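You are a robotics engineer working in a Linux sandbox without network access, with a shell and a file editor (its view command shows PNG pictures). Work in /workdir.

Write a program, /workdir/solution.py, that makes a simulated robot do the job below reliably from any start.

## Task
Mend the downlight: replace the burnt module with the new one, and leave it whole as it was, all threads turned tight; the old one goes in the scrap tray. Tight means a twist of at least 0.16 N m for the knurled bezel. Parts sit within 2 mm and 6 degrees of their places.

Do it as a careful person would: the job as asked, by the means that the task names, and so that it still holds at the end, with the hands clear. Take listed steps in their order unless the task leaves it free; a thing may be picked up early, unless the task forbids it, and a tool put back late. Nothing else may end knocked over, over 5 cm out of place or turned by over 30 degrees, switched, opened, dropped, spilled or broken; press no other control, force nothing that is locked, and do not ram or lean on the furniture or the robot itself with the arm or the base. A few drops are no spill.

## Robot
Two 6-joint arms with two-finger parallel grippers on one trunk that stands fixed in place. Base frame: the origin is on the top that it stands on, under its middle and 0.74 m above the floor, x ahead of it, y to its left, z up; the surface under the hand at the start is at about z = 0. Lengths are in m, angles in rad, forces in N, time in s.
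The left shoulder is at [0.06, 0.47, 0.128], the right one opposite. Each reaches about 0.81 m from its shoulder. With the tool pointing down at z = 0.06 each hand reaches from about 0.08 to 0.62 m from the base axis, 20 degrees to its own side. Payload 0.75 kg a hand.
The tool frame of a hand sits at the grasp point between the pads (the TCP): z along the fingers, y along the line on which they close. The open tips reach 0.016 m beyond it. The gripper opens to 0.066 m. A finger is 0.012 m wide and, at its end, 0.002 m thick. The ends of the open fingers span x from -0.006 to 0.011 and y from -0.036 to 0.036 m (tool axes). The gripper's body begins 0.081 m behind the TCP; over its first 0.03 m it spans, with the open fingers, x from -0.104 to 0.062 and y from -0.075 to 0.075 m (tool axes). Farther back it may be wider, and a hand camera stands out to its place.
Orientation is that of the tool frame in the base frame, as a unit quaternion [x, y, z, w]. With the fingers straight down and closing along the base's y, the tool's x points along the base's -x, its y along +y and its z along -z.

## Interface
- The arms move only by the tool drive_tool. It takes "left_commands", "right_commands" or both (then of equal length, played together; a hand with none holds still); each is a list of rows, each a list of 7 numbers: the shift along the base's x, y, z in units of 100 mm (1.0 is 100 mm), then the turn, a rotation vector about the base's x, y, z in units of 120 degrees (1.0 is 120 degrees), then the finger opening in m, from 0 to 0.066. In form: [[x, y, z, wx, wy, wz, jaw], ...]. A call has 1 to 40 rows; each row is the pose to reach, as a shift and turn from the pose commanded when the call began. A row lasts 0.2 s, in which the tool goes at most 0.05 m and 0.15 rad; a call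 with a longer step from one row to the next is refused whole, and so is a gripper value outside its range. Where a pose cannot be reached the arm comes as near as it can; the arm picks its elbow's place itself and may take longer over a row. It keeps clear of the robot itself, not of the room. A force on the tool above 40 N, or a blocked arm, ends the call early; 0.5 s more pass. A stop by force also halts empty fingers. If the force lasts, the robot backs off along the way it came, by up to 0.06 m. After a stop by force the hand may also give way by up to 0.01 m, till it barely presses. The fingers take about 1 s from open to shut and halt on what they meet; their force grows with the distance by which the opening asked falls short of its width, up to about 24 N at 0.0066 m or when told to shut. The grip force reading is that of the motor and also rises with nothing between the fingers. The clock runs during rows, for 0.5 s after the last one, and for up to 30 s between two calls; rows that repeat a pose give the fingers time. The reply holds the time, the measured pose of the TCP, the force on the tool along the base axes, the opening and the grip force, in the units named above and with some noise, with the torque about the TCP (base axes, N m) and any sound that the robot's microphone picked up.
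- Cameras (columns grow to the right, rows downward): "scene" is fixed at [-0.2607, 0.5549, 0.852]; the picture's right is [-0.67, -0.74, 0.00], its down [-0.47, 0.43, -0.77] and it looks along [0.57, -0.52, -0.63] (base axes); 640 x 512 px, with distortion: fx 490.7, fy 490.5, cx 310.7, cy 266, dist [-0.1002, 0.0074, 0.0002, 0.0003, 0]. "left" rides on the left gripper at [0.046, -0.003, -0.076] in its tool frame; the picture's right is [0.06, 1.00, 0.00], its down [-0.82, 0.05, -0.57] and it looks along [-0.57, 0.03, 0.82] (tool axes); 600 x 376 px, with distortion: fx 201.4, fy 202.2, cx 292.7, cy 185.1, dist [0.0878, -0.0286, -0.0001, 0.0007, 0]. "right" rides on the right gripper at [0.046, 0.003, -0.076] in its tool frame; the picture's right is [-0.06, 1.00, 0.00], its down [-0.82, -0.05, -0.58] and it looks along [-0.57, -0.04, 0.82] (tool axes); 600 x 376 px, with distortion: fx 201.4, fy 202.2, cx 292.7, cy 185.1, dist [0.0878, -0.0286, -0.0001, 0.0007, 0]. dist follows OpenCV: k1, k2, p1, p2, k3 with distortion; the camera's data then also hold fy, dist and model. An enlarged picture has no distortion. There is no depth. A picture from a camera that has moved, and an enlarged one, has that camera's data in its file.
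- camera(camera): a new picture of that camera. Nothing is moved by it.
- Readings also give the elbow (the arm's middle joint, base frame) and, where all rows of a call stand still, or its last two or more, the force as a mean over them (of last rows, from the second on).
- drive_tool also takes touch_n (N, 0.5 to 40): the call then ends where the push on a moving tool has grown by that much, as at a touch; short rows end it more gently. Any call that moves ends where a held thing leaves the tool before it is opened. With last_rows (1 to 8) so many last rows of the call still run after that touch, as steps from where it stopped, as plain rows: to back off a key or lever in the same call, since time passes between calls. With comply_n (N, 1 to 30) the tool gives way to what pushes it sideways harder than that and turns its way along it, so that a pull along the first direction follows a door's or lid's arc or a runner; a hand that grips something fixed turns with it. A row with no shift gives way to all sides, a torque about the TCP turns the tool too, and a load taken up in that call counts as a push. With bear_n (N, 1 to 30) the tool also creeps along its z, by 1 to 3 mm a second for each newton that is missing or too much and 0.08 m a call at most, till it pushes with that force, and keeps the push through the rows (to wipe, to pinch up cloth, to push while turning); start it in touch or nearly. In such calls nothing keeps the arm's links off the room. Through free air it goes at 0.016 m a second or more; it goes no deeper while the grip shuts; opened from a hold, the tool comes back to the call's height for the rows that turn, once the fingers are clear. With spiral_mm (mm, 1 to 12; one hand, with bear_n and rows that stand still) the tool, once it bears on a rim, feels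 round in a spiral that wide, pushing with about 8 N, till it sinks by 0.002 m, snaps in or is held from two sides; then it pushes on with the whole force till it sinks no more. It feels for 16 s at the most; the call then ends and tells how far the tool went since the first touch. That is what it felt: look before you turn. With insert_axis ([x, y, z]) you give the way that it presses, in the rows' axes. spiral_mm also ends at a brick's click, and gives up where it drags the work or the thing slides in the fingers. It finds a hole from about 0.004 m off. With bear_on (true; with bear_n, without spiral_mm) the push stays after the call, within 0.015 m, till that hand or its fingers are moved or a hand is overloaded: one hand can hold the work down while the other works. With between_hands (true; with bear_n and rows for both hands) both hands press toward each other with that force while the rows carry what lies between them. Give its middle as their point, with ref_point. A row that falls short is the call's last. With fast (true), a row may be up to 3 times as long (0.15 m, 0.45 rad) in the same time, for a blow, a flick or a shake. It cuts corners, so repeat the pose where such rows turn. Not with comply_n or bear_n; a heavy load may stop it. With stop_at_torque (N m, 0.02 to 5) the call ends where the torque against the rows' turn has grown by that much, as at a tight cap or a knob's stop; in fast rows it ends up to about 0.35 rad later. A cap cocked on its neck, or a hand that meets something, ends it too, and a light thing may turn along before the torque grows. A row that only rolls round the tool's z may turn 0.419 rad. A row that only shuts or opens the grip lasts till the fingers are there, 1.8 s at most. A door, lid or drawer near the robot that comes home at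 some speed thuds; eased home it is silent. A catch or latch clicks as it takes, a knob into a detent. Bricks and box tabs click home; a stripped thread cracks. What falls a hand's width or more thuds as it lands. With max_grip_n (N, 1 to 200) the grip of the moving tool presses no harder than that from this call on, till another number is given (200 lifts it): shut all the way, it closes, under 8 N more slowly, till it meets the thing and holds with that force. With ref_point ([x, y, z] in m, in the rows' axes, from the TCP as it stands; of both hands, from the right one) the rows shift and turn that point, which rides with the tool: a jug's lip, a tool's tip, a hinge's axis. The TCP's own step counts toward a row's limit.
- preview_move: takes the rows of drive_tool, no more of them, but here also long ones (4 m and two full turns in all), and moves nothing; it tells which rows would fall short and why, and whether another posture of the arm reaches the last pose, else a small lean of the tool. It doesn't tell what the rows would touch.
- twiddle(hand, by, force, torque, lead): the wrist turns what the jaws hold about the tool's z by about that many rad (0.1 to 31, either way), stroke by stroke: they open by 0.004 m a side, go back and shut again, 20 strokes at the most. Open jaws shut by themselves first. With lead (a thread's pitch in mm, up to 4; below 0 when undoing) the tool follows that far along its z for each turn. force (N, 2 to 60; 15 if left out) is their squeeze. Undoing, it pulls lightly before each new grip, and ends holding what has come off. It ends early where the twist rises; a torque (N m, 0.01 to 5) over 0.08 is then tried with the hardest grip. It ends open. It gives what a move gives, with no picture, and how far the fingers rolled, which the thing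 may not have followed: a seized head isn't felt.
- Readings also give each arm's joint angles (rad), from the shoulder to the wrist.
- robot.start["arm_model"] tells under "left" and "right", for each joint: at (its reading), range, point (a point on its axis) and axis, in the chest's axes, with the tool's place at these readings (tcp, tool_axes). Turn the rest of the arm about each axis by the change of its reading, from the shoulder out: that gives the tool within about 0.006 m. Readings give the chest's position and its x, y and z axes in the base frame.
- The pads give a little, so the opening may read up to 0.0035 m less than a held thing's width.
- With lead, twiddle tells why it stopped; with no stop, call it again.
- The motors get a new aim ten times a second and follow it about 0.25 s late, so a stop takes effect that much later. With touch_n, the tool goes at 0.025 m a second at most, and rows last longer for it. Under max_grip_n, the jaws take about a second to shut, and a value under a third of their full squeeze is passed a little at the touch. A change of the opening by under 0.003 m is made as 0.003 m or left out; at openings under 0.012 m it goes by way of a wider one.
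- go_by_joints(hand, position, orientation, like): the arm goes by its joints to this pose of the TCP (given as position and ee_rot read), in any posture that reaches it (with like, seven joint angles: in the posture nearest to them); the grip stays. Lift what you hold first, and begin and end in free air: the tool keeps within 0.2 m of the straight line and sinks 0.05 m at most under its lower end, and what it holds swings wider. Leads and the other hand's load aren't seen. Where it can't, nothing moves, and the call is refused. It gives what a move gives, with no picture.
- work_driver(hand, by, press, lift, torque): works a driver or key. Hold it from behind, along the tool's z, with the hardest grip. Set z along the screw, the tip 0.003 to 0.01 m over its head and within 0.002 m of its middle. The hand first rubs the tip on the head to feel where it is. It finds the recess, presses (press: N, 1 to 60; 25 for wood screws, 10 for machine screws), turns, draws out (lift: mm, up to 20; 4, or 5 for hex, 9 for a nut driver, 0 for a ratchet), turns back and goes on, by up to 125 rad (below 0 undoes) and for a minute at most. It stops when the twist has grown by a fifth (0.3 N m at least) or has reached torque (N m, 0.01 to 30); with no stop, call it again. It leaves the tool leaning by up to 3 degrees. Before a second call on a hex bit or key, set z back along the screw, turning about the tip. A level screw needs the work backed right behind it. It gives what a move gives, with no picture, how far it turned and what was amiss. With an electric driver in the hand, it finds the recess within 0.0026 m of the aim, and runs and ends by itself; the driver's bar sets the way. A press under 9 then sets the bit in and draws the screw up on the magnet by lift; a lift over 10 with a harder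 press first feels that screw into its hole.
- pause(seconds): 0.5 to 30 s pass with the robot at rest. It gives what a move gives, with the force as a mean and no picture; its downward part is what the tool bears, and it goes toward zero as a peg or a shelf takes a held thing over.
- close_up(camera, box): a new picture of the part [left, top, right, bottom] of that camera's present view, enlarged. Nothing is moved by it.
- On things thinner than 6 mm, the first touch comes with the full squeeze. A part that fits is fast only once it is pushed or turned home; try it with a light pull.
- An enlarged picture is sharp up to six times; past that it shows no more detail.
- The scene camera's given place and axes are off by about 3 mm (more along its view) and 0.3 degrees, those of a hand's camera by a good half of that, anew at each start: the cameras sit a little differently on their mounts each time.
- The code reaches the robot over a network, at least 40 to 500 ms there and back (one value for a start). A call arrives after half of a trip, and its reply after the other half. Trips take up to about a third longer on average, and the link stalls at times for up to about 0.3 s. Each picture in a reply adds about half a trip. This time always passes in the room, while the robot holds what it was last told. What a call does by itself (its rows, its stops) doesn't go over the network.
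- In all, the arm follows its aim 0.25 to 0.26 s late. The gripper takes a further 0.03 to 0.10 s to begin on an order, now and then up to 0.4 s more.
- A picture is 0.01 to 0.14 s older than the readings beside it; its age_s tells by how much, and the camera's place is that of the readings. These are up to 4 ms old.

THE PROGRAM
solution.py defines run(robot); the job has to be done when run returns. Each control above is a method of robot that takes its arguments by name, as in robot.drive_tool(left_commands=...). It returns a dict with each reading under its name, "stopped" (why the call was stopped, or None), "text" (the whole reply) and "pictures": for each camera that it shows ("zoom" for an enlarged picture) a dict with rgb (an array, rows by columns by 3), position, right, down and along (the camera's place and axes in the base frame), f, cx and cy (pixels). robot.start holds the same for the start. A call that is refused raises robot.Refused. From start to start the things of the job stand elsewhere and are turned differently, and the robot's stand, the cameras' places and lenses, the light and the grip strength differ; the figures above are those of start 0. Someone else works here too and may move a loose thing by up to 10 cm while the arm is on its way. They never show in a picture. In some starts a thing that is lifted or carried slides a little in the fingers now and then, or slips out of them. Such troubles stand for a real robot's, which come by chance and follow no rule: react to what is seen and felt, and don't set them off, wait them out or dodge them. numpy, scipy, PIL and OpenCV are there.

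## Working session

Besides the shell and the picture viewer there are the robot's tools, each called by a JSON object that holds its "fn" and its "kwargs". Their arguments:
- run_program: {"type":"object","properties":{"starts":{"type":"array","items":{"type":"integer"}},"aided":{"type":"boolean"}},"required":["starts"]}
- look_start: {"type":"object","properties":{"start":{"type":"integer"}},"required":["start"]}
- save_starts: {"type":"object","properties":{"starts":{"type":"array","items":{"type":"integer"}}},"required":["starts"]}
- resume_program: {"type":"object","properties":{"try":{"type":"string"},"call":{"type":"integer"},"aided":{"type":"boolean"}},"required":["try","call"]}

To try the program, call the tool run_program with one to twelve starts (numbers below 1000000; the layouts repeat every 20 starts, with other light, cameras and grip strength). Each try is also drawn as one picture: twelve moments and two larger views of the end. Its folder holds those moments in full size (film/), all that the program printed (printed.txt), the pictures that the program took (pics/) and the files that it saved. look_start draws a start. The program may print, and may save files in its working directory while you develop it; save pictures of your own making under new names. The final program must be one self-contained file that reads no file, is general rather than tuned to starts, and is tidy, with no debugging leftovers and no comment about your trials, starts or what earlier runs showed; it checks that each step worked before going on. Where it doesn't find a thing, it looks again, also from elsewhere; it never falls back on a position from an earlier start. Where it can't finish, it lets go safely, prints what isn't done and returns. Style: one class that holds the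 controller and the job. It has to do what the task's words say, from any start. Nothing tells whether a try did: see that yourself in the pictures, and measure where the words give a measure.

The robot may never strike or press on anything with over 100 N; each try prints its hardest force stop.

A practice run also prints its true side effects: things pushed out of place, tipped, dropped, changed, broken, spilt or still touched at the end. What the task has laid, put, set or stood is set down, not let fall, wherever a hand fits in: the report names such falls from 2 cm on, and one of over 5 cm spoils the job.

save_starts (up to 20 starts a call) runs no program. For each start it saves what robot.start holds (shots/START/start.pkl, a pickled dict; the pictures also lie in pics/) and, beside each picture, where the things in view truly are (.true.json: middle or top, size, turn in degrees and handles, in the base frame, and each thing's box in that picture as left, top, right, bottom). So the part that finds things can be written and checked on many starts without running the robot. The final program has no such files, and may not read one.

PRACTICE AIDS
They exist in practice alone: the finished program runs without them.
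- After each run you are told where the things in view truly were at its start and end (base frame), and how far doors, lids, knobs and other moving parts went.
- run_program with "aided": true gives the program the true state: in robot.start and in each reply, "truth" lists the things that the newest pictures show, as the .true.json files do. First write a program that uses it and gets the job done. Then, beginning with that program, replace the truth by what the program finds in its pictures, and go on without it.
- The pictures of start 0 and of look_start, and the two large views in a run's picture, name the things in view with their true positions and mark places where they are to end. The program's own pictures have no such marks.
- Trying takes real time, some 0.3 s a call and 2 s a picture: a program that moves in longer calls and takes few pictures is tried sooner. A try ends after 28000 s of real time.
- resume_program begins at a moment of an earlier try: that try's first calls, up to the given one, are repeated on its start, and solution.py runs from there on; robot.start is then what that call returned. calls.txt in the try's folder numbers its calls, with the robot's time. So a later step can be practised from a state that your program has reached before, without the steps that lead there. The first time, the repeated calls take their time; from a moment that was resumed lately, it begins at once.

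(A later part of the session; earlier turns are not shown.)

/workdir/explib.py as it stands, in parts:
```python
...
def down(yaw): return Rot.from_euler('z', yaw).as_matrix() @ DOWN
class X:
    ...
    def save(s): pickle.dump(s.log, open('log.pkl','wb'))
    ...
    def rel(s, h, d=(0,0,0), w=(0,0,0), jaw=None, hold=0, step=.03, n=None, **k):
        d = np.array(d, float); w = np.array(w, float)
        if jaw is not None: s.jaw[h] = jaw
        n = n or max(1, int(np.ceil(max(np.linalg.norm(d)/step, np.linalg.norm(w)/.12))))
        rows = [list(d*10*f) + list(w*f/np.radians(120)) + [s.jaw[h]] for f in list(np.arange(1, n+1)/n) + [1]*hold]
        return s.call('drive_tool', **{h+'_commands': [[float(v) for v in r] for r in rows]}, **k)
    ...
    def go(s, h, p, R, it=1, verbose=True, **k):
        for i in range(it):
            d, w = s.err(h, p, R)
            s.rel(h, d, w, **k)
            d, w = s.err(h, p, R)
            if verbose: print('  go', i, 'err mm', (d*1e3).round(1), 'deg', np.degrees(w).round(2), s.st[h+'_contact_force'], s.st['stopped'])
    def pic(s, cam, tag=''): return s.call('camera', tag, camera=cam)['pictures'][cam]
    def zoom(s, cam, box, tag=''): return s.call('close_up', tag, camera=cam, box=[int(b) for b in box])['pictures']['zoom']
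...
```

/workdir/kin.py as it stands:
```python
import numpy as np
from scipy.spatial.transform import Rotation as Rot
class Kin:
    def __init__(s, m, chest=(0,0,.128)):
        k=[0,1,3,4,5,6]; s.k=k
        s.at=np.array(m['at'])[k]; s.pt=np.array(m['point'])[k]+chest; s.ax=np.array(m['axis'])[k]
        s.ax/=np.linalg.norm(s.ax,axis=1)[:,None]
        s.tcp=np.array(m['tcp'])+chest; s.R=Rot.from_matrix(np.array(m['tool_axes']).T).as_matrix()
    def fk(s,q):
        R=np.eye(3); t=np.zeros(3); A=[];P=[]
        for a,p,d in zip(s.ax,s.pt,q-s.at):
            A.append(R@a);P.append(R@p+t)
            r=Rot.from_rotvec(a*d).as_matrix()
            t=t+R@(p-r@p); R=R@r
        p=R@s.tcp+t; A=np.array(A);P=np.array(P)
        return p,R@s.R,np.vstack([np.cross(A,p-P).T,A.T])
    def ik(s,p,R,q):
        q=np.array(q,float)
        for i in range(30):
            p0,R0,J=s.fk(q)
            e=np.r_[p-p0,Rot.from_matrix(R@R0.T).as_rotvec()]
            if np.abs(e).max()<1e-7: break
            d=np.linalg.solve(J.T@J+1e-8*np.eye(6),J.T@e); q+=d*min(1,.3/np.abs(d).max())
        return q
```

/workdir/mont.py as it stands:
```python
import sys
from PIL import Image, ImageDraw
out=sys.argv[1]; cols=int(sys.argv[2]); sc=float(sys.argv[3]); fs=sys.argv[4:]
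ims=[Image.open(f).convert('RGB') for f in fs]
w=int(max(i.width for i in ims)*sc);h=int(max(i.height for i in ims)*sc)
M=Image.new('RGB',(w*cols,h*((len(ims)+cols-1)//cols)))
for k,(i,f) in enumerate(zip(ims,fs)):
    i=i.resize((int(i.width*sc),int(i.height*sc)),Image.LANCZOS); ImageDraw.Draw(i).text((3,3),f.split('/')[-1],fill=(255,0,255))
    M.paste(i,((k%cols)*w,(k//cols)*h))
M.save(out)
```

View /workdir/mine/m2.png

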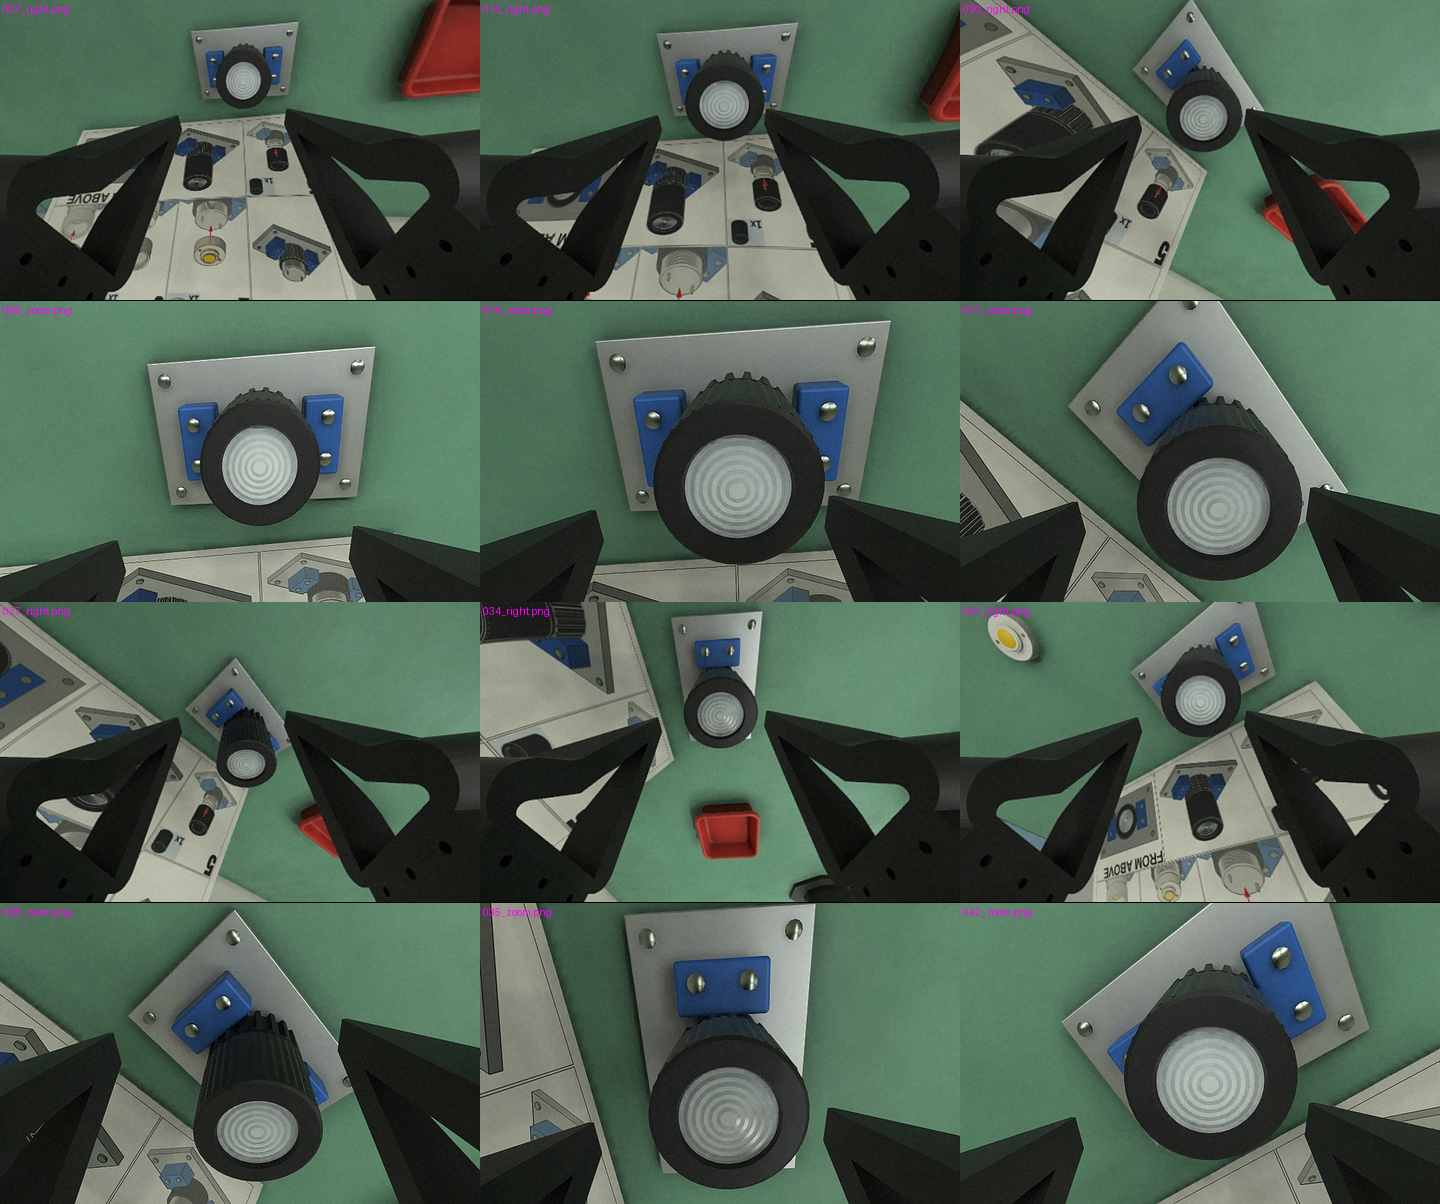

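```bash
cd /workdir; python mont.py mine/m2.png 2 1.3 runs/004_start0/pics/0{08,28,35,42}_*.png; python -c "
from explib import *
import pickle
log=pickle.load(open('runs/003_start0/pics/006_zoom.json','rb')) if 0 else None
import json
c=json.load(open('runs/003_start0/pics/006_zoom.json')); c={k:np.array(v) for k,v in c.items()}
def bp(u,v,z):
    d=c['along']+c['right']*(u-c['cx'])/c['f']+c['down']*(v-c['cy'])/c['f']
    return c['position']+d*(z-c['position'][2])/d[2]
o=bp(933-600,886-754,.1); print(o)
for z in (.006,.008):
  for p in [(720,1085),(876,1200),(1119,1040),(753,1082),(878,1173),(1087,1035)]: print(z,bp(p[0]-600,p[1]-754,z)-o)
print(bp(876-600,1216-754,0)-o)
for z in (.028,.032):
  for p in [(798,1055),(840,1028),(915,1077),(875,1105),(1047,990),(830,1047),(873,1077),(1018,986)]: print(z,bp(p[0]-600,p[1]-754,z)-o)
print(bp(875-600,1138-754,.008)-o)
"
```

```text
[ 0.368  -0.1529  0.1   ]
0.006 [ 0.0469  0.0671 -0.094 ]
0.006 [-0.0417  0.0674 -0.094 ]
0.006 [-0.0426 -0.0722 -0.094 ]
0.006 [ 0.0393  0.0561 -0.094 ]
0.006 [-0.0316  0.0562 -0.094 ]
0.006 [-0.0318 -0.0648 -0.094 ]
0.008 [ 0.0453  0.0686 -0.092 ]
0.008 [-0.0431  0.0689 -0.092 ]
0.008 [-0.044  -0.0703 -0.092 ]
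0.008 [ 0.0377  0.0576 -0.092 ]
0.008 [-0.0331  0.0578 -0.092 ]
0.008 [-0.0332 -0.063  -0.092 ]
[-0.0437  0.0691 -0.1   ]
0.028 [ 0.0215  0.0489 -0.072 ]
0.028 [ 0.0218  0.0252 -0.072 ]
0.028 [-0.0187  0.0239 -0.072 ]
0.028 [-0.0196  0.0471 -0.072 ]
0.028 [-0.0179 -0.0533 -0.072 ]
0.028 [ 0.0164  0.0362 -0.072 ]
0.028 [-0.0076  0.0361 -0.072 ]
0.028 [-0.0083 -0.0465 -0.072 ]
0.032 [ 0.0183  0.0521 -0.068 ]
0.032 [ 0.0187  0.0285 -0.068 ]
0.032 [-0.0217  0.0273 -0.068 ]
0.032 [-0.0225  0.0503 -0.068 ]
0.032 [-0.0209 -0.0497 -0.068 ]
0.032 [ 0.0132  0.0395 -0.068 ]
0.032 [-0.0106  0.0394 -0.068 ]
0.032 [-0.0113 -0.0428 -0.068 ]
[-0.0183  0.0446 -0.092 ]
```

View /workdir/mine/m2.png

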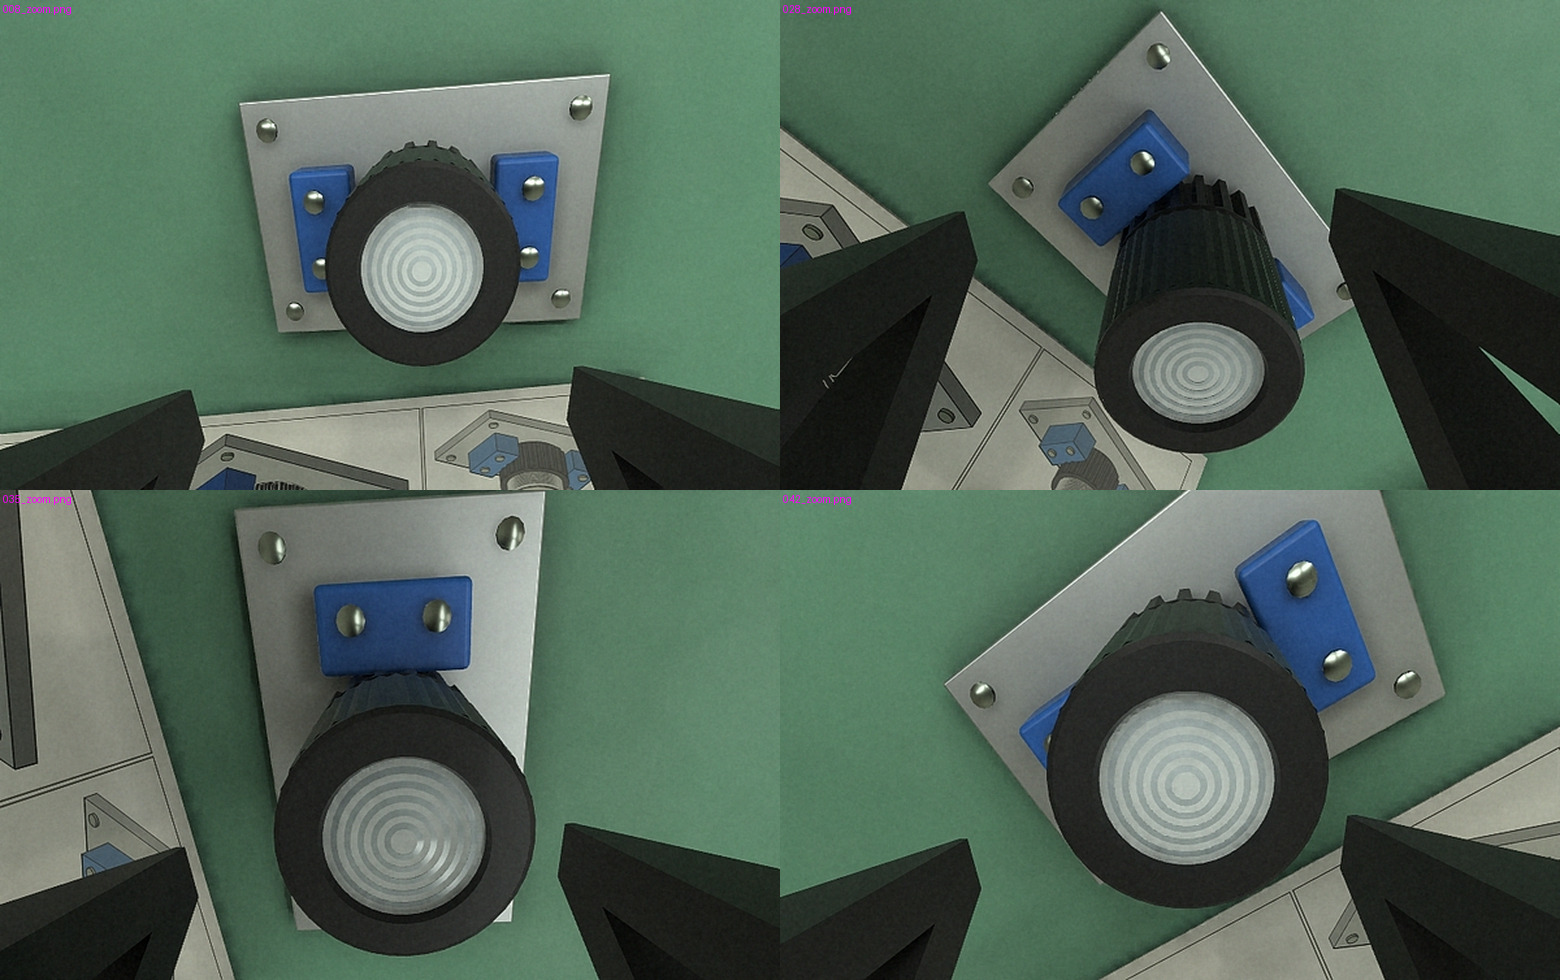

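```bash
cd /workdir; cat > vis.py <<'E'
import numpy as np, cv2, json
from PIL import Image
from scipy.spatial.transform import Rotation as Rot
from scipy.optimize import least_squares
np.set_printoptions(precision=4, suppress=True, linewidth=160)
def load(path):
    c=json.load(open(path.replace('.png','.json'))); c={k:(np.array(v) if isinstance(v,list) else v) for k,v in c.items()}
    c['rgb']=np.array(Image.open(path).convert('RGB')); return c
def frame(p=(0,0,0), w=(0,0,0)):
    T=np.eye(4); T[:3,:3]=Rot.from_rotvec(w).as_matrix(); T[:3,3]=p; return T
def camT(c):
    T=np.eye(4); T[:3,:3]=Rot.from_matrix(np.c_[c['right'],c['down'],c['along']]).as_matrix(); T[:3,3]=c['position']; return T
inv=np.linalg.inv
def ap(T,P): return P@T[:3,:3].T+T[:3,3]
def pix(c,P):
    x,y=P[:,0]/P[:,2],P[:,1]/P[:,2]
    if 'dist' in c:
        k1,k2,p1,p2,k3 = c['dist']; r2 = x*x+y*y; g = 1+k1*r2+k2*r2**2+k3*r2**3
        x, y = x*g+2*p1*x*y+p2*(r2+2*x*x), y*g+p1*(r2+2*y*y)+2*p2*x*y
    return np.c_[c['f']*x+c['cx'], c.get('fy', c['f'])*y+c['cy']]
def circle(r,z,c=(0,0),n=120):
    a=np.arange(n)*2*np.pi/n; return np.c_[c[0]+r*np.cos(a),c[1]+r*np.sin(a),np.full(n,z)]
def box(lo,hi,n=30):
    out=[]
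    for ax in range(3):
        o=[i for i in range(3) if i!=ax]
        for s0 in (0,1):
            for s1 in (0,1):
                P=np.zeros((n,3)); P[:,ax]=np.linspace(lo[ax],hi[ax],n); P[:,o[0]]=(lo,hi)[s0][o[0]]; P[:,o[1]]=(lo,hi)[s1][o[1]]; out.append(P)
    return np.vstack(out)
def draw(c,T,P,scale=2,col=(255,0,255),im=None):
    if im is None: im=cv2.resize(c['rgb'],None,fx=scale,fy=scale,interpolation=cv2.INTER_CUBIC)
    for u in pix(c,ap(T,P)):
        u=(u+.5)*scale-.5
        if np.all(np.abs(u)<5000): cv2.circle(im,(int(round(u[0])),int(round(u[1]))),0,col,-1)
    return im
E
cat > ba1.py <<'E'
from vis import *
d='runs/004_start0/pics/'
# hand-picked corners (montage px / 1.3): plate corners, screws, lens centre
obs={'008':((0,0),{'c--':(240,103),'c-+':(610,74),'c++':(579,319),'c+-':(279,333),'s--':(267,131),'s-+':(581,108),'s++':(561,298),'s+-':(295,311),'b--':(314,202),'b-+':(533,188),'b++':(529,258),'L':(422,271)}),
'028':((780,0),{'c--':(1161,12),'c+-':(989,185),'s--':(1158,56),'s+-':(1023,187),'b--':(1142,163),'b+-':(1092,208),'L':(1198,373)}),
'035':((0,490),{'c+-':(235,510),'c--':(546,492),'s+-':(272,548),'s--':(511,534),'b+-':(351,621),'b--':(437,616),'c++':(297,930),'c-+':(511,922),'L':(403,841)}),
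'042':((780,490),{'c--':(945,684),'s--':(982,694),'c++':(1445,694),'s++':(1407,684),'b-+':(1301,579),'b++':(1337,665),'L':(1186,786)})}
cams={k:load(d+k+'_zoom.png') for k in obs}
J=frame((.367,-.15,0))
def pt(n,g):
    if n=='L': return np.array([0,0,.097])
    s=np.array([1 if n[1]=='+' else -1,1 if n[2]=='+' else -1,1])
    return s*{'c':(g[0],g[1],.008),'s':(g[2],g[3],.0085),'b':(g[4],g[5],g[6])}[n[0]]
def res(x):
    r=[]
    for i,(k,(o,pts)) in enumerate(obs.items()):
        T=inv(camT(cams[k])@frame(x[7+6*i:10+6*i],x[10+6*i:13+6*i]))@J
        for n,u in pts.items():
            r+=list(pix(cams[k],ap(T,pt(n,x)[None]))[0]-((np.array(u)-o+.5)/1.3-.5))
    return np.r_[r,(x[1]-.069)*1e4]
s=least_squares(res,np.r_[.044,.069,.036,.06,.012,.04,.03,np.zeros(24)],x_scale=.01)
print(s.x[:7],np.abs(s.fun).max(),s.fun.std())
for i,k in enumerate(obs):
    C=camT(cams[k]); Ct=C@frame(s.x[7+6*i:10+6*i],s.x[10+6*i:13+6*i])
    print(k,(Ct[:3,3]-C[:3,3])*1e3,np.degrees(Rot.from_matrix(Ct[:3,:3]@C[:3,:3].T).as_rotvec()))
E
python ba1.py
```

```text
[0.0444 0.069  0.035  0.0598 0.0119 0.0406 0.0325] 0.9119660081858854 0.28897577094029114
008 [ 4.1613  0.8028 -2.5851] [-2.9378  0.3211 -0.1355]
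028 [4.8615 1.6163 1.9892] [-3.6764  0.916   0.3912]
035 [2.1714 0.3485 0.446 ] [-3.6385  0.054   0.3838]
042 [ 3.7099  0.0344 -3.2989] [-2.7738  0.1041  0.1766]
```

```bash
cd /workdir; cat >> vis.py <<'E'

def ramp(x,a,b): return np.clip((x-a)/(b-a),0,1)
TABLE=np.array([88.,134.,100.])
def gains(rgb):
    I=cv2.blur(rgb.astype(np.float32),(3,3)); r,g,b=I[...,0],I[...,1],I[...,2]
    m=(g>1.2*r)&(g>1.12*b)&(g>50)
    return TABLE/np.median(I[m],axis=0)
class Pic:
    def __init__(s,c,gain=None):
        s.c=c; s.T=camT(c); s.gain=gains(c['rgb']) if gain is None else gain
        s.I=cv2.GaussianBlur(c['rgb'].astype(np.float32),(0,0),.7)*s.gain.astype(np.float32)
        r,g,b=cv2.split(s.I); l=(r+g+b)/3; n=l+15
        green=ramp((g-np.maximum(r,b))/n,.08,.17)*ramp(l,35,50)
        blue=ramp((b-np.maximum(r,g))/n,.15,.35)*ramp(b,40,60)
        dark=ramp(l,70,50)*(1-green)*(1-blue)
        yellow=ramp((np.minimum(r,g)-b)/n,.25,.45)
        red=ramp((r-g)/n,.4,.7)
        pale=(1-green)*(1-blue)*(1-dark)*(1-yellow)*(1-red)
        s.cls=dict(green=green,blue=blue,dark=dark,yellow=yellow,red=red,pale=pale)
        s.lum=l
    def mask(s,name):
        if name not in s.cls: s.cls[name]=np.minimum(1,sum(s.cls[k] for k in name.split('|')))
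        return s.cls[name]
def unit(v): return v/np.linalg.norm(v,axis=-1,keepdims=True)
def box_outline(eye,lo,hi,rho=0,gap=.002):
    lo=np.array(lo)+rho; hi=np.array(hi)-rho; P=[];N=[]
    for ax in range(3):
        a,b=[i for i in range(3) if i!=ax]
        for sa in (-1,1):
            for sb in (-1,1):
                pa,pb=(hi if sa>0 else lo)[a],(hi if sb>0 else lo)[b]
                if (sa*(eye[a]-pa)>rho)==(sb*(eye[b]-pb)>rho): continue
                t=np.arange(lo[ax]+gap,hi[ax]-gap/2,gap); p=np.zeros((len(t),3)); p[:,ax]=t;p[:,a]=pa;p[:,b]=pb
                n=unit(np.cross(np.eye(3)[ax],p-eye)); n*=np.sign(n[:,a]*sa+n[:,b]*sb)[:,None]
                P.append(p+rho*n);N.append(n)
    return np.vstack(P),np.vstack(N)
def rim(eye,r,z,part='all',c=(0,0),n=90):
    a=np.arange(n)*2*np.pi/n; o=np.c_[np.cos(a),np.sin(a),0*a]; p=o*r+[c[0],c[1],z]
    N=unit(np.cross(np.c_[-o[:,1],o[:,0],0*a],p-eye)); N*=np.sign((N*o).sum(1))[:,None]
    f=((eye-p)*o).sum(1)
    k={'all':f==f,'near':f>0,'far':f<0}[part]
    return p[k],N[k]
def flanks(eye,r,z0,z1,gap=.0015):
    d=np.hypot(*eye[:2]); z=np.arange(z0+gap,z1,gap)
    if d<r*1.1: return np.zeros((0,3)),np.zeros((0,3))
    a=np.repeat(np.arctan2(eye[1],eye[0])+np.array([-1,1])*np.arccos(r/d),len(z)); o=np.c_[np.cos(a),np.sin(a),0*a]
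    return o*r+np.outer(np.tile(z,2),[0,0,1]),o
def hid_cyl(P,eye,r,z0,z1):
    D=eye-P; dz=np.where(np.abs(D[:,2])<1e-9,1e-9,D[:,2])
    t=np.sort(np.c_[(z0-P[:,2])/dz,(z1-P[:,2])/dz],1); t0=np.maximum(t[:,0],0); t1=np.minimum(t[:,1],1)
    tc=np.clip(-(P[:,:2]*D[:,:2]).sum(1)/((D[:,:2]**2).sum(1)+1e-12),t0,np.maximum(t0,t1))
    return (t1>t0)&(np.linalg.norm(P[:,:2]+tc[:,None]*D[:,:2],axis=1)<r)
def hid_box(P,eye,lo,hi):
    D=eye-P+1e-12; a=(np.array(lo)-P)/D; b=(np.array(hi)-P)/D
    return np.maximum(np.minimum(a,b).max(1),0)<np.minimum(np.maximum(a,b).min(1),1)
def sample(img,u):
    return cv2.remap(img,u[...,0].astype(np.float32),u[...,1].astype(np.float32),cv2.INTER_LINEAR,borderMode=cv2.BORDER_REPLICATE)
def find_edges(pic,T,edges,reach,side=2):
    """edges: list of (P,N,inside,outside); T: object->camera. returns P,u(found),n,weight,total"""
    out=[]; H,W=pic.lum.shape; s=np.arange(-reach-side,reach+side+1.)
    for P,N,a,b in edges:
        if not len(P): continue
        Pc=ap(T,P); ok=Pc[:,2]>.02; P,N,Pc=P[ok],N[ok],Pc[ok]
        if not len(P): continue
        u=pix(pic.c,Pc); t=pix(pic.c,ap(T,P+1e-4*np.cross(N,unit(P-inv(T)[:3,3]))))-u; n=unit(t[:,::-1]*[1,-1])
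        n*=np.sign((n*(pix(pic.c,ap(T,P+1e-4*N))-u)).sum(1))[:,None]
        ok=(u[:,0]>4)&(u[:,1]>4)&(u[:,0]<W-5)&(u[:,1]<H-5)
        P,u,n=P[ok],u[ok],n[ok]
        if not len(P): continue
        U=u[:,None]+s[None,:,None]*n[:,None]
        C=sample(pic.I,U); G=np.zeros(C.shape[:2]); G[:,1:-1]=np.linalg.norm(C[:,2:]-C[:,:-2],axis=2)
        A=sample(pic.mask(a),U); B=sample(pic.mask(b),U)
        g=G[:,side:-side]; gl=G[:,side-1:-side-1]; gr=G[:,side+1:G.shape[1]-side+1]
        m=A[:,:-2*side]*B[:,2*side:]
        sc=(g>=gl)&(g>=gr); sc=sc*m*np.sqrt(g)*ramp(g,6,14)*np.exp(-.5*(s[side:-side]/reach)**2)
        k=sc.argmax(1); i=np.arange(len(k))
        d=k-reach+.5*(gl[i,k]-gr[i,k])/np.minimum(gl[i,k]+gr[i,k]-2*g[i,k],-1e-6)
        w=(sc[i,k]>0)*m[i,k]*ramp(g[i,k],6,20)
        out.append((P,u+np.clip(d,-reach,reach)[:,None]*n,n,w))
    return [np.concatenate(x) for x in zip(*out)]
def fit(pic,T,model,reaches=(12,6,3,3),sig=(.01,.1),dbg=None):
    T0=T.copy(); x=np.zeros(6); sd=np.repeat(sig,3) if len(sig)==2 else np.array(sig)
    at=lambda x:T0@frame(x[:3],x[3:])
    for reach in reaches:
        T=at(x); P,u,n,w=find_edges(pic,T,model(inv(T)[:3,3]),reach)
        res=lambda x:((pix(pic.c,ap(at(x),P))-u)*n).sum(1)
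        for sc in np.geomspace(reach/2,max(.5,reach/8),4):
            r=res(x); J=np.stack([(res(x+1e-6*e)-r)/1e-6 for e in np.eye(6)],1)
            W=w/(1+(r/sc)**2)**2/max(1,sc)**2
            Hs=J.T@(W[:,None]*J)+np.diag(sd**-2.)
            x=x-np.linalg.solve(Hs,J.T@(W*r)+x/sd**2)
    r=res(x); good=(np.abs(r)<1.2)&(w>.3)
    if dbg is not None: dbg.update(P=P,u=u,n=n,w=w,r=r,good=good,cov=inv(Hs))
    return at(x),good.sum(),len(good)
def shift(pic,T,model,reach):
    H,W=pic.lum.shape; g=np.arange(-reach,reach+1); acc=np.zeros((len(g),len(g)))
    for P,N,a,b in model(inv(T)[:3,3]):
        if not len(P): continue
        u=pix(pic.c,ap(T,P)); n=unit(pix(pic.c,ap(T,P+1e-4*N))-u)
        A=np.pad(pic.mask(a),2*reach+8);B=np.pad(pic.mask(b),2*reach+8)
        for ui,ni in zip(u,n):
            if not(-reach<ui[0]<W+reach and -reach<ui[1]<H+reach): continue
            i=np.round(ui-3*ni).astype(int)+reach+8;o=np.round(ui+3*ni).astype(int)+reach+8
            acc+=A[i[1]:i[1]+len(g),i[0]:i[0]+len(g)]*B[o[1]:o[1]+len(g),o[0]:o[0]+len(g)]
    j,i=np.unravel_index(cv2.GaussianBlur(acc,(0,0),1).argmax(),acc.shape)
    T=T.copy(); T[:2,3]+=np.array([g[i],g[j]])*T[2,3]/pic.c['f']; return T
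def show(pic,dbg,T,scale=2):
    im=cv2.resize(pic.c['rgb'],None,fx=scale,fy=scale,interpolation=cv2.INTER_CUBIC)
    for u,g in zip(pix(pic.c,ap(T,dbg['P'])),dbg['good']):
        u=(u+.5)*scale-.5; cv2.circle(im,(int(round(u[0])),int(round(u[1]))),1,(0,255,0) if g else (255,0,255),-1)
    return im
G=dict(px=.0444,py=.069,pz=.008,bx=.021,by0=.0262,by1=.0505,bz=.032,rho=.0015,br=.0282,btop=.1,ba=.0175)
def jig(eye,G=G,top=.1,bezel=True):
    E=[]; blocks=[((-G['bx'],a,G['pz']-G['rho']),(G['bx'],b,G['bz'])) for a,b in ((G['by0'],G['by1']),(-G['by1'],-G['by0']))]
    P,N=box_outline(eye,(-G['px'],-G['py'],0),(G['px'],G['py'],G['pz']))
    k=~hid_cyl(P,eye,.031,0,top+.002)
    for lo,hi in blocks: k&=~hid_box(P,eye,np.array(lo)-.002,np.array(hi)+.002)
    E.append((P[k],N[k],'pale','green'))
    for lo,hi in blocks:
        P,N=box_outline(eye,lo,hi,G['rho']); k=~hid_cyl(P,eye,.031,0,top+.002)&(P[:,2]>G['pz']+.003)
        E.append((P[k],N[k],'blue','pale|green'))
    if bezel:
        E.append((*rim(eye,G['br'],G['btop'],'far'),'dark','pale|green|blue'))
        E.append((*rim(eye,G['ba'],G['btop'],'near'),'pale','dark'))
    return E
E
cat > t1.py <<'E'
from vis import *
import glob,time
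ims=[]
for f in sorted(glob.glob('runs/004_start0/pics/*zoom.png'))+['runs/003_start0/pics/004_zoom.png','runs/003_start0/pics/006_zoom.png']:
    t=time.time()
    p=Pic(load(f)); T=inv(p.T)@frame((.367,-.15,0)); d={}
    T=shift(p,T,jig,60)
    T,g,n=fit(p,T,jig,dbg=d)
    C=frame((.367,-.15,0))@inv(T)
    print(f,p.gain,g,n,d['r'][d['good']].std().round(2),(C[:3,3]-p.T[:3,3])*1e3,np.degrees(Rot.from_matrix(C[:3,:3]@p.T[:3,:3].T).as_rotvec()),round(time.time()-t,2))
    Image.fromarray(show(p,d,T)).save(f'mine/f{len(ims)}.png'); ims.append(1)
E
python t1.py; python mont.py mine/m2.png 2 .65 mine/f{1,3,6,7}.png
```

```text
runs/004_start0/pics/008_zoom.png [0.9814 1.0308 0.9793] 278 338 0.34 [ 5.3851  0.7996 -2.7228] [-2.8908  0.5188 -0.1299] 0.12
runs/004_start0/pics/014_zoom.png [1.1751 1.2194 1.1658] 223 316 0.38 [ 6.2882  0.9372 -1.7638] [-3.0703  0.9805  0.2773] 0.06
runs/004_start0/pics/021_zoom.png [1.0776 1.1442 1.0766] 194 269 0.44 [4.5244 1.3789 0.6239] [-3.3465  0.7702  0.2593] 0.05
runs/004_start0/pics/028_zoom.png [1.0746 1.1335 1.0753] 234 292 0.49 [5.662  1.7429 2.8603] [-3.5802  1.106   0.4386] 0.05
runs/004_start0/pics/035_zoom.png [1.018  1.0944 1.0239] 132 239 0.3 [ 2.1783 -1.629   2.1125] [-2.9687  0.0014  0.4193] 0.06
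runs/004_start0/pics/042_zoom.png [1.0532 1.0974 1.0465] 156 257 0.39 [ 5.3969 -1.3213 -2.0551] [-2.3063  0.6112  0.5622] 0.08
runs/003_start0/pics/004_zoom.png [1.0688 1.1261 1.0676] 175 332 0.3 [12.8056  2.2747  3.7945] [-2.9452  1.5247 -0.6234] 0.07
runs/003_start0/pics/006_zoom.png [0.8684 0.9765 0.924 ] 155 308 0.55 [  3.2082 -26.2596  32.0401] [1.4561 1.194  0.935 ] 0.11
```

View /workdir/mine/m2.png

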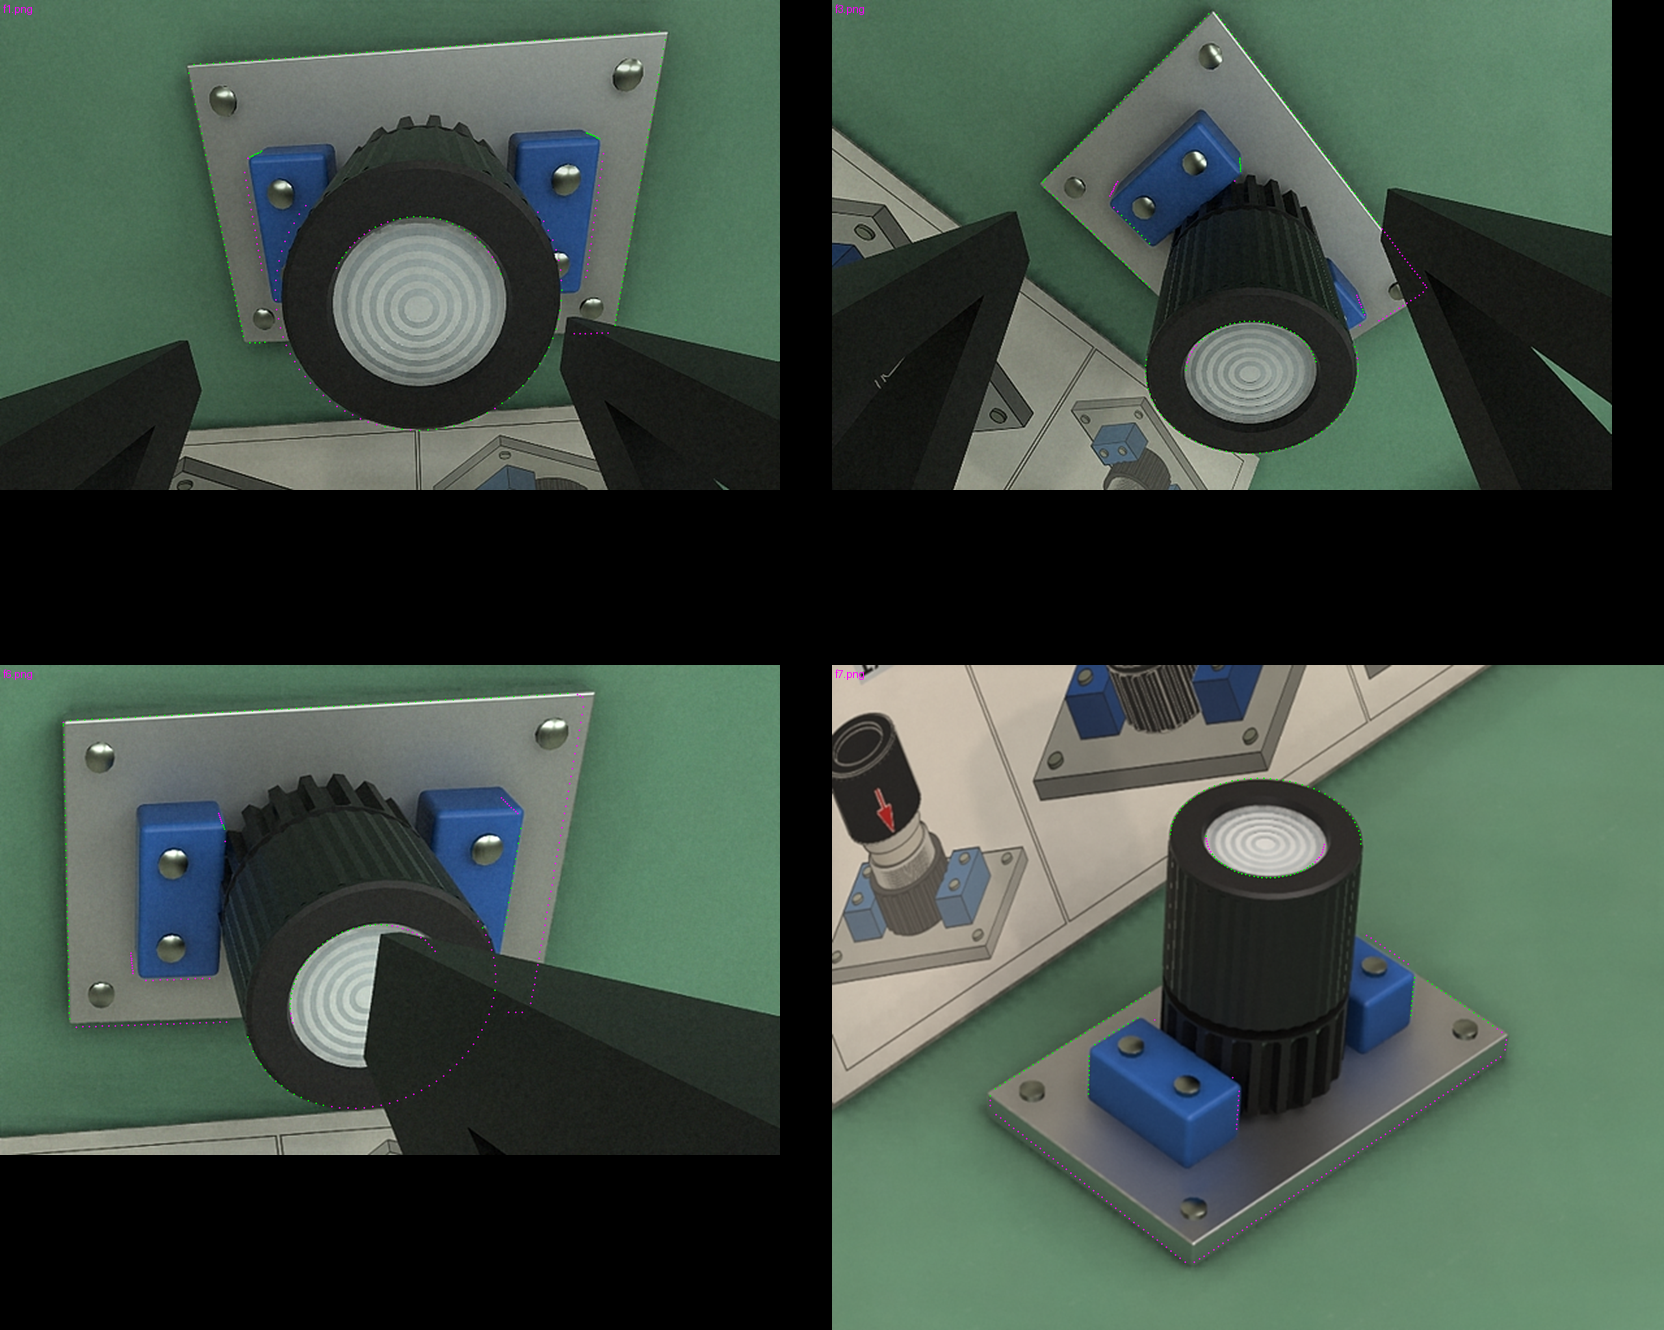

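```bash
cd /workdir; cat > ba.py <<'E'
from vis import *
from scipy.spatial import cKDTree
def proj_set(pic,T,P,N):
    u=pix(pic.c,ap(T,P)); t=pix(pic.c,ap(T,P+1e-4*np.cross(N,unit(P-inv(T)[:3,3]))))-u; n=unit(t[:,::-1]*[1,-1])
    n*=np.sign((n*(pix(pic.c,ap(T,P+1e-4*N))-u)).sum(1))[:,None]; return u,n
def bundle(items,G,free,reaches=(8,5,3,3),prior=None,verbose=True):
    """items: list of [pic,T,model(eye,G), (sig_t,sig_r)]"""
    G=dict(G); G0=dict(G); nf=len(free)
    T0=[it[1].copy() for it in items]; X=np.zeros((len(items),6))
    for reach in reaches:
        obs=[]
        for it,T,x in zip(items,T0,X):
            T=T@frame(x[:3],x[3:]); o=[]
            for e in it[2](inv(T)[:3,3],G):
                r=find_edges(it[0],T,[e],reach) if len(e[0]) else []
                o.append((r[1][r[3]>.3],r[3][r[3]>.3]) if r else (np.zeros((0,2)),np.zeros(0)))
            obs.append(o)
        def res(i,x,G):
            T=T0[i]@frame(x[:3],x[3:]); out=[]
            for e,(uf,w) in zip(items[i][2](inv(T)[:3,3],G),obs[i]):
                if not len(uf): continue
                if not len(e[0]): out.append(np.full(len(uf),50.)); continue
                u,n=proj_set(items[i][0],T,e[0],e[1]); j=cKDTree(u).query(uf)[1]
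                out.append(((u[j]-uf)*n[j]).sum(1))
            return np.concatenate(out)
        for sc in np.geomspace(reach/2,max(.5,reach/6),3):
            n=nf+6*len(items); H=np.zeros((n,n)); b=np.zeros(n)
            for i,it in enumerate(items):
                r=res(i,X[i],G); w=np.concatenate([o[1] for o in obs[i]])
                J=np.stack([(res(i,X[i],{**G,k:G[k]+1e-7})-r)/1e-7 for k in free]+[(res(i,X[i]+1e-7*e,G)-r)/1e-7 for e in np.eye(6)],1)
                w=w*(np.abs(J).max(1)<1e5)
                W=w/(1+(r/sc)**2)**2; idx=np.r_[np.arange(nf),nf+6*i+np.arange(6)]
                H[np.ix_(idx,idx)]+=J.T@(W[:,None]*J); b[idx]+=J.T@(W*r)
                sd=np.repeat(it[3],3) if len(it[3])==2 else np.array(it[3]); k=idx[nf:]; H[k,k]+=sd**-2.; b[k]+=X[i]/sd**2
            for j,k in enumerate(free): H[j,j]+=1/.002**2; b[j]+=(G[k]-G0[k])/.002**2
            d=-np.linalg.solve(H,b)
            for j,k in enumerate(free): G[k]+=d[j]
            X+=d[nf:].reshape(-1,6)
    sd=np.sqrt(np.diag(inv(H)))
    if verbose: print({k:f'{G[k]*1e3:.2f}+-{sd[j]*1e3:.2f}' for j,k in enumerate(free)})
    for i,it in enumerate(items):
        it[1]=T0[i]@frame(X[i][:3],X[i][3:]); r=res(i,X[i],G)
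        if verbose: print(f'{(np.abs(r)<1.2).sum()}/{len(r)}:{r[np.abs(r)<1.2].std():.2f}',end=' ')
    if verbose: print()
    return G
E
cat > t2.py <<'E'
from ba import *
import glob
items=[]
for f in sorted(glob.glob('runs/004_start0/pics/*zoom.png'))+['runs/003_start0/pics/004_zoom.png']:
    p=Pic(load(f)); T=inv(p.T)@frame((.367,-.15,0)); d={}
    T=shift(p,T,jig,60)
    T,g,n=fit(p,T,jig,dbg=d); items.append([p,T,jig,(.01,.1)])
G2=bundle(items,G,['px','bx','by0','by1','bz','br','btop','ba'],reaches=(12,8,5,3,3))
for i,(p,T,_,_) in enumerate(items):
    d={}; T,g,n=fit(p,T,lambda e:jig(e,G2),(3,),dbg=d)
    C=frame((.367,-.15,0))@inv(T)
    print(g,n,d['r'][d['good']].std().round(2),(C[:3,3]-p.T[:3,3])*1e3,np.degrees(Rot.from_matrix(C[:3,:3]@p.T[:3,:3].T).as_rotvec()))
    Image.fromarray(show(p,d,T)).save(f'mine/f{i}.png')
E
python t2.py; python mont.py mine/m2.png 2 .65 mine/f{1,3,4,6}.png
```

```text
{'px': '44.32+-0.04', 'bx': '21.63+-0.05', 'by0': '26.70+-0.13', 'by1': '49.38+-0.06', 'bz': '30.33+-0.27', 'br': '28.02+-0.08', 'btop': '97.91+-0.34', 'ba': '18.24+-0.08'}
327/329:0.25 295/303:0.24 251/255:0.22 262/267:0.28 193/202:0.30 236/248:0.25 232/248:0.35 
326 334 0.24 [ 2.572   0.9514 -3.6349] [-2.9149 -0.0982 -0.1623]
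295 311 0.25 [ 3.3906  0.1267 -2.63  ] [-2.8851  0.1401  0.2773]
251 268 0.22 [ 2.9383  0.1617 -0.9085] [-3.0806  0.3141  0.3049]
262 294 0.28 [ 3.6866 -0.0623  0.143 ] [-3.1244  0.505   0.474 ]
193 240 0.31 [ 2.6663 -0.6104 -0.422 ] [-3.2952  0.2587  0.334 ]
236 252 0.25 [ 3.5145  0.2441 -4.1039] [-2.8586  0.017   0.2717]
230 329 0.33 [11.9865  2.373  -2.0393] [-2.9646  1.2314 -0.6239]
```

```bash
cd /workdir; cat > e2.py <<'E'
def run(robot):
    x = X(robot); h='right'; K=Kin(robot.start['arm_model'][h])
    J = np.array([0.367,-0.15,0])
    x.go(h, J+[0,0,.16], down(0), it=2)
    def jstep(dq,**k):
        q=np.array(x.st[h+'_joint angles'])[K.k]
        p0,R0,_=K.fk(q); p1,R1,_=K.fk(q+dq)
        x.rel(h,p1-p0,Rot.from_matrix(R1@R0.T).as_rotvec(),**k); x.log[-1]=('drive_tool',dq)+x.log[-1][2:]
    for j in range(6):
        for sg,n in ((1,8),(-1,16),(1,16),(-1,8)):
            for i in range(n):
                jstep(np.eye(6)[j]*sg*.003)
                if i%4==3 and n==16: x.zoom(h,[170,0,430,163])
    x.save()
E
cat explib.py kin.py e2.py > solution.py
```

```text
(no output)
```

{"fn": "run_program", "kwargs": {"starts": [0]}}

```text
start 0: the program ran to its end; ended at 242 s after 338 calls; force stops 0; side effects: none; picture: runs/005_start0/film.png
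truly, at the start (base frame, m): new module middle [0.236, -0.304, 0.008], turned 68.0 degrees; frosted lens middle [0.367, -0.15, 0.091], turned -90.0 degrees; knurled bezel middle [0.367, -0.15, 0.074], turned -90.0 degrees; scrap tray top [0.357, 0.135, 0.004], turned -87.0 degrees; leaflet middle [0.551, -0.249, 0.133], turned -87.0 degrees; screw holder middle [0.267, 0.71, 0.008], turned -90.0 degrees; scrap tray middle [0.357, 0.135, 0.018], turned -87.0 degrees
truly, at the end (base frame, m): new module middle [0.236, -0.304, 0.008], turned 68.0 degrees; frosted lens middle [0.367, -0.15, 0.091], turned -90.0 degrees; knurled bezel middle [0.367, -0.15, 0.074], turned -90.0 degrees; scrap tray top [0.357, 0.135, 0.004], turned -87.0 degrees; leaflet middle [0.551, -0.249, 0.133], turned -87.0 degrees; scrap tray middle [0.357, 0.135, 0.018], turned -87.0 degrees; screw holder middle [0.267, 0.71, 0.008], turned -90.0 degrees
  go 0 err mm [6.4 2.2 2.3] deg [ 0.46 -0.46  0.11] [-2.6, -2.8, -1.4] None
  go 1 err mm [-1.  -1.1  0.3] deg [-0.11  0.11  0.11] [-2.8, -2.4, -1.8] None
```

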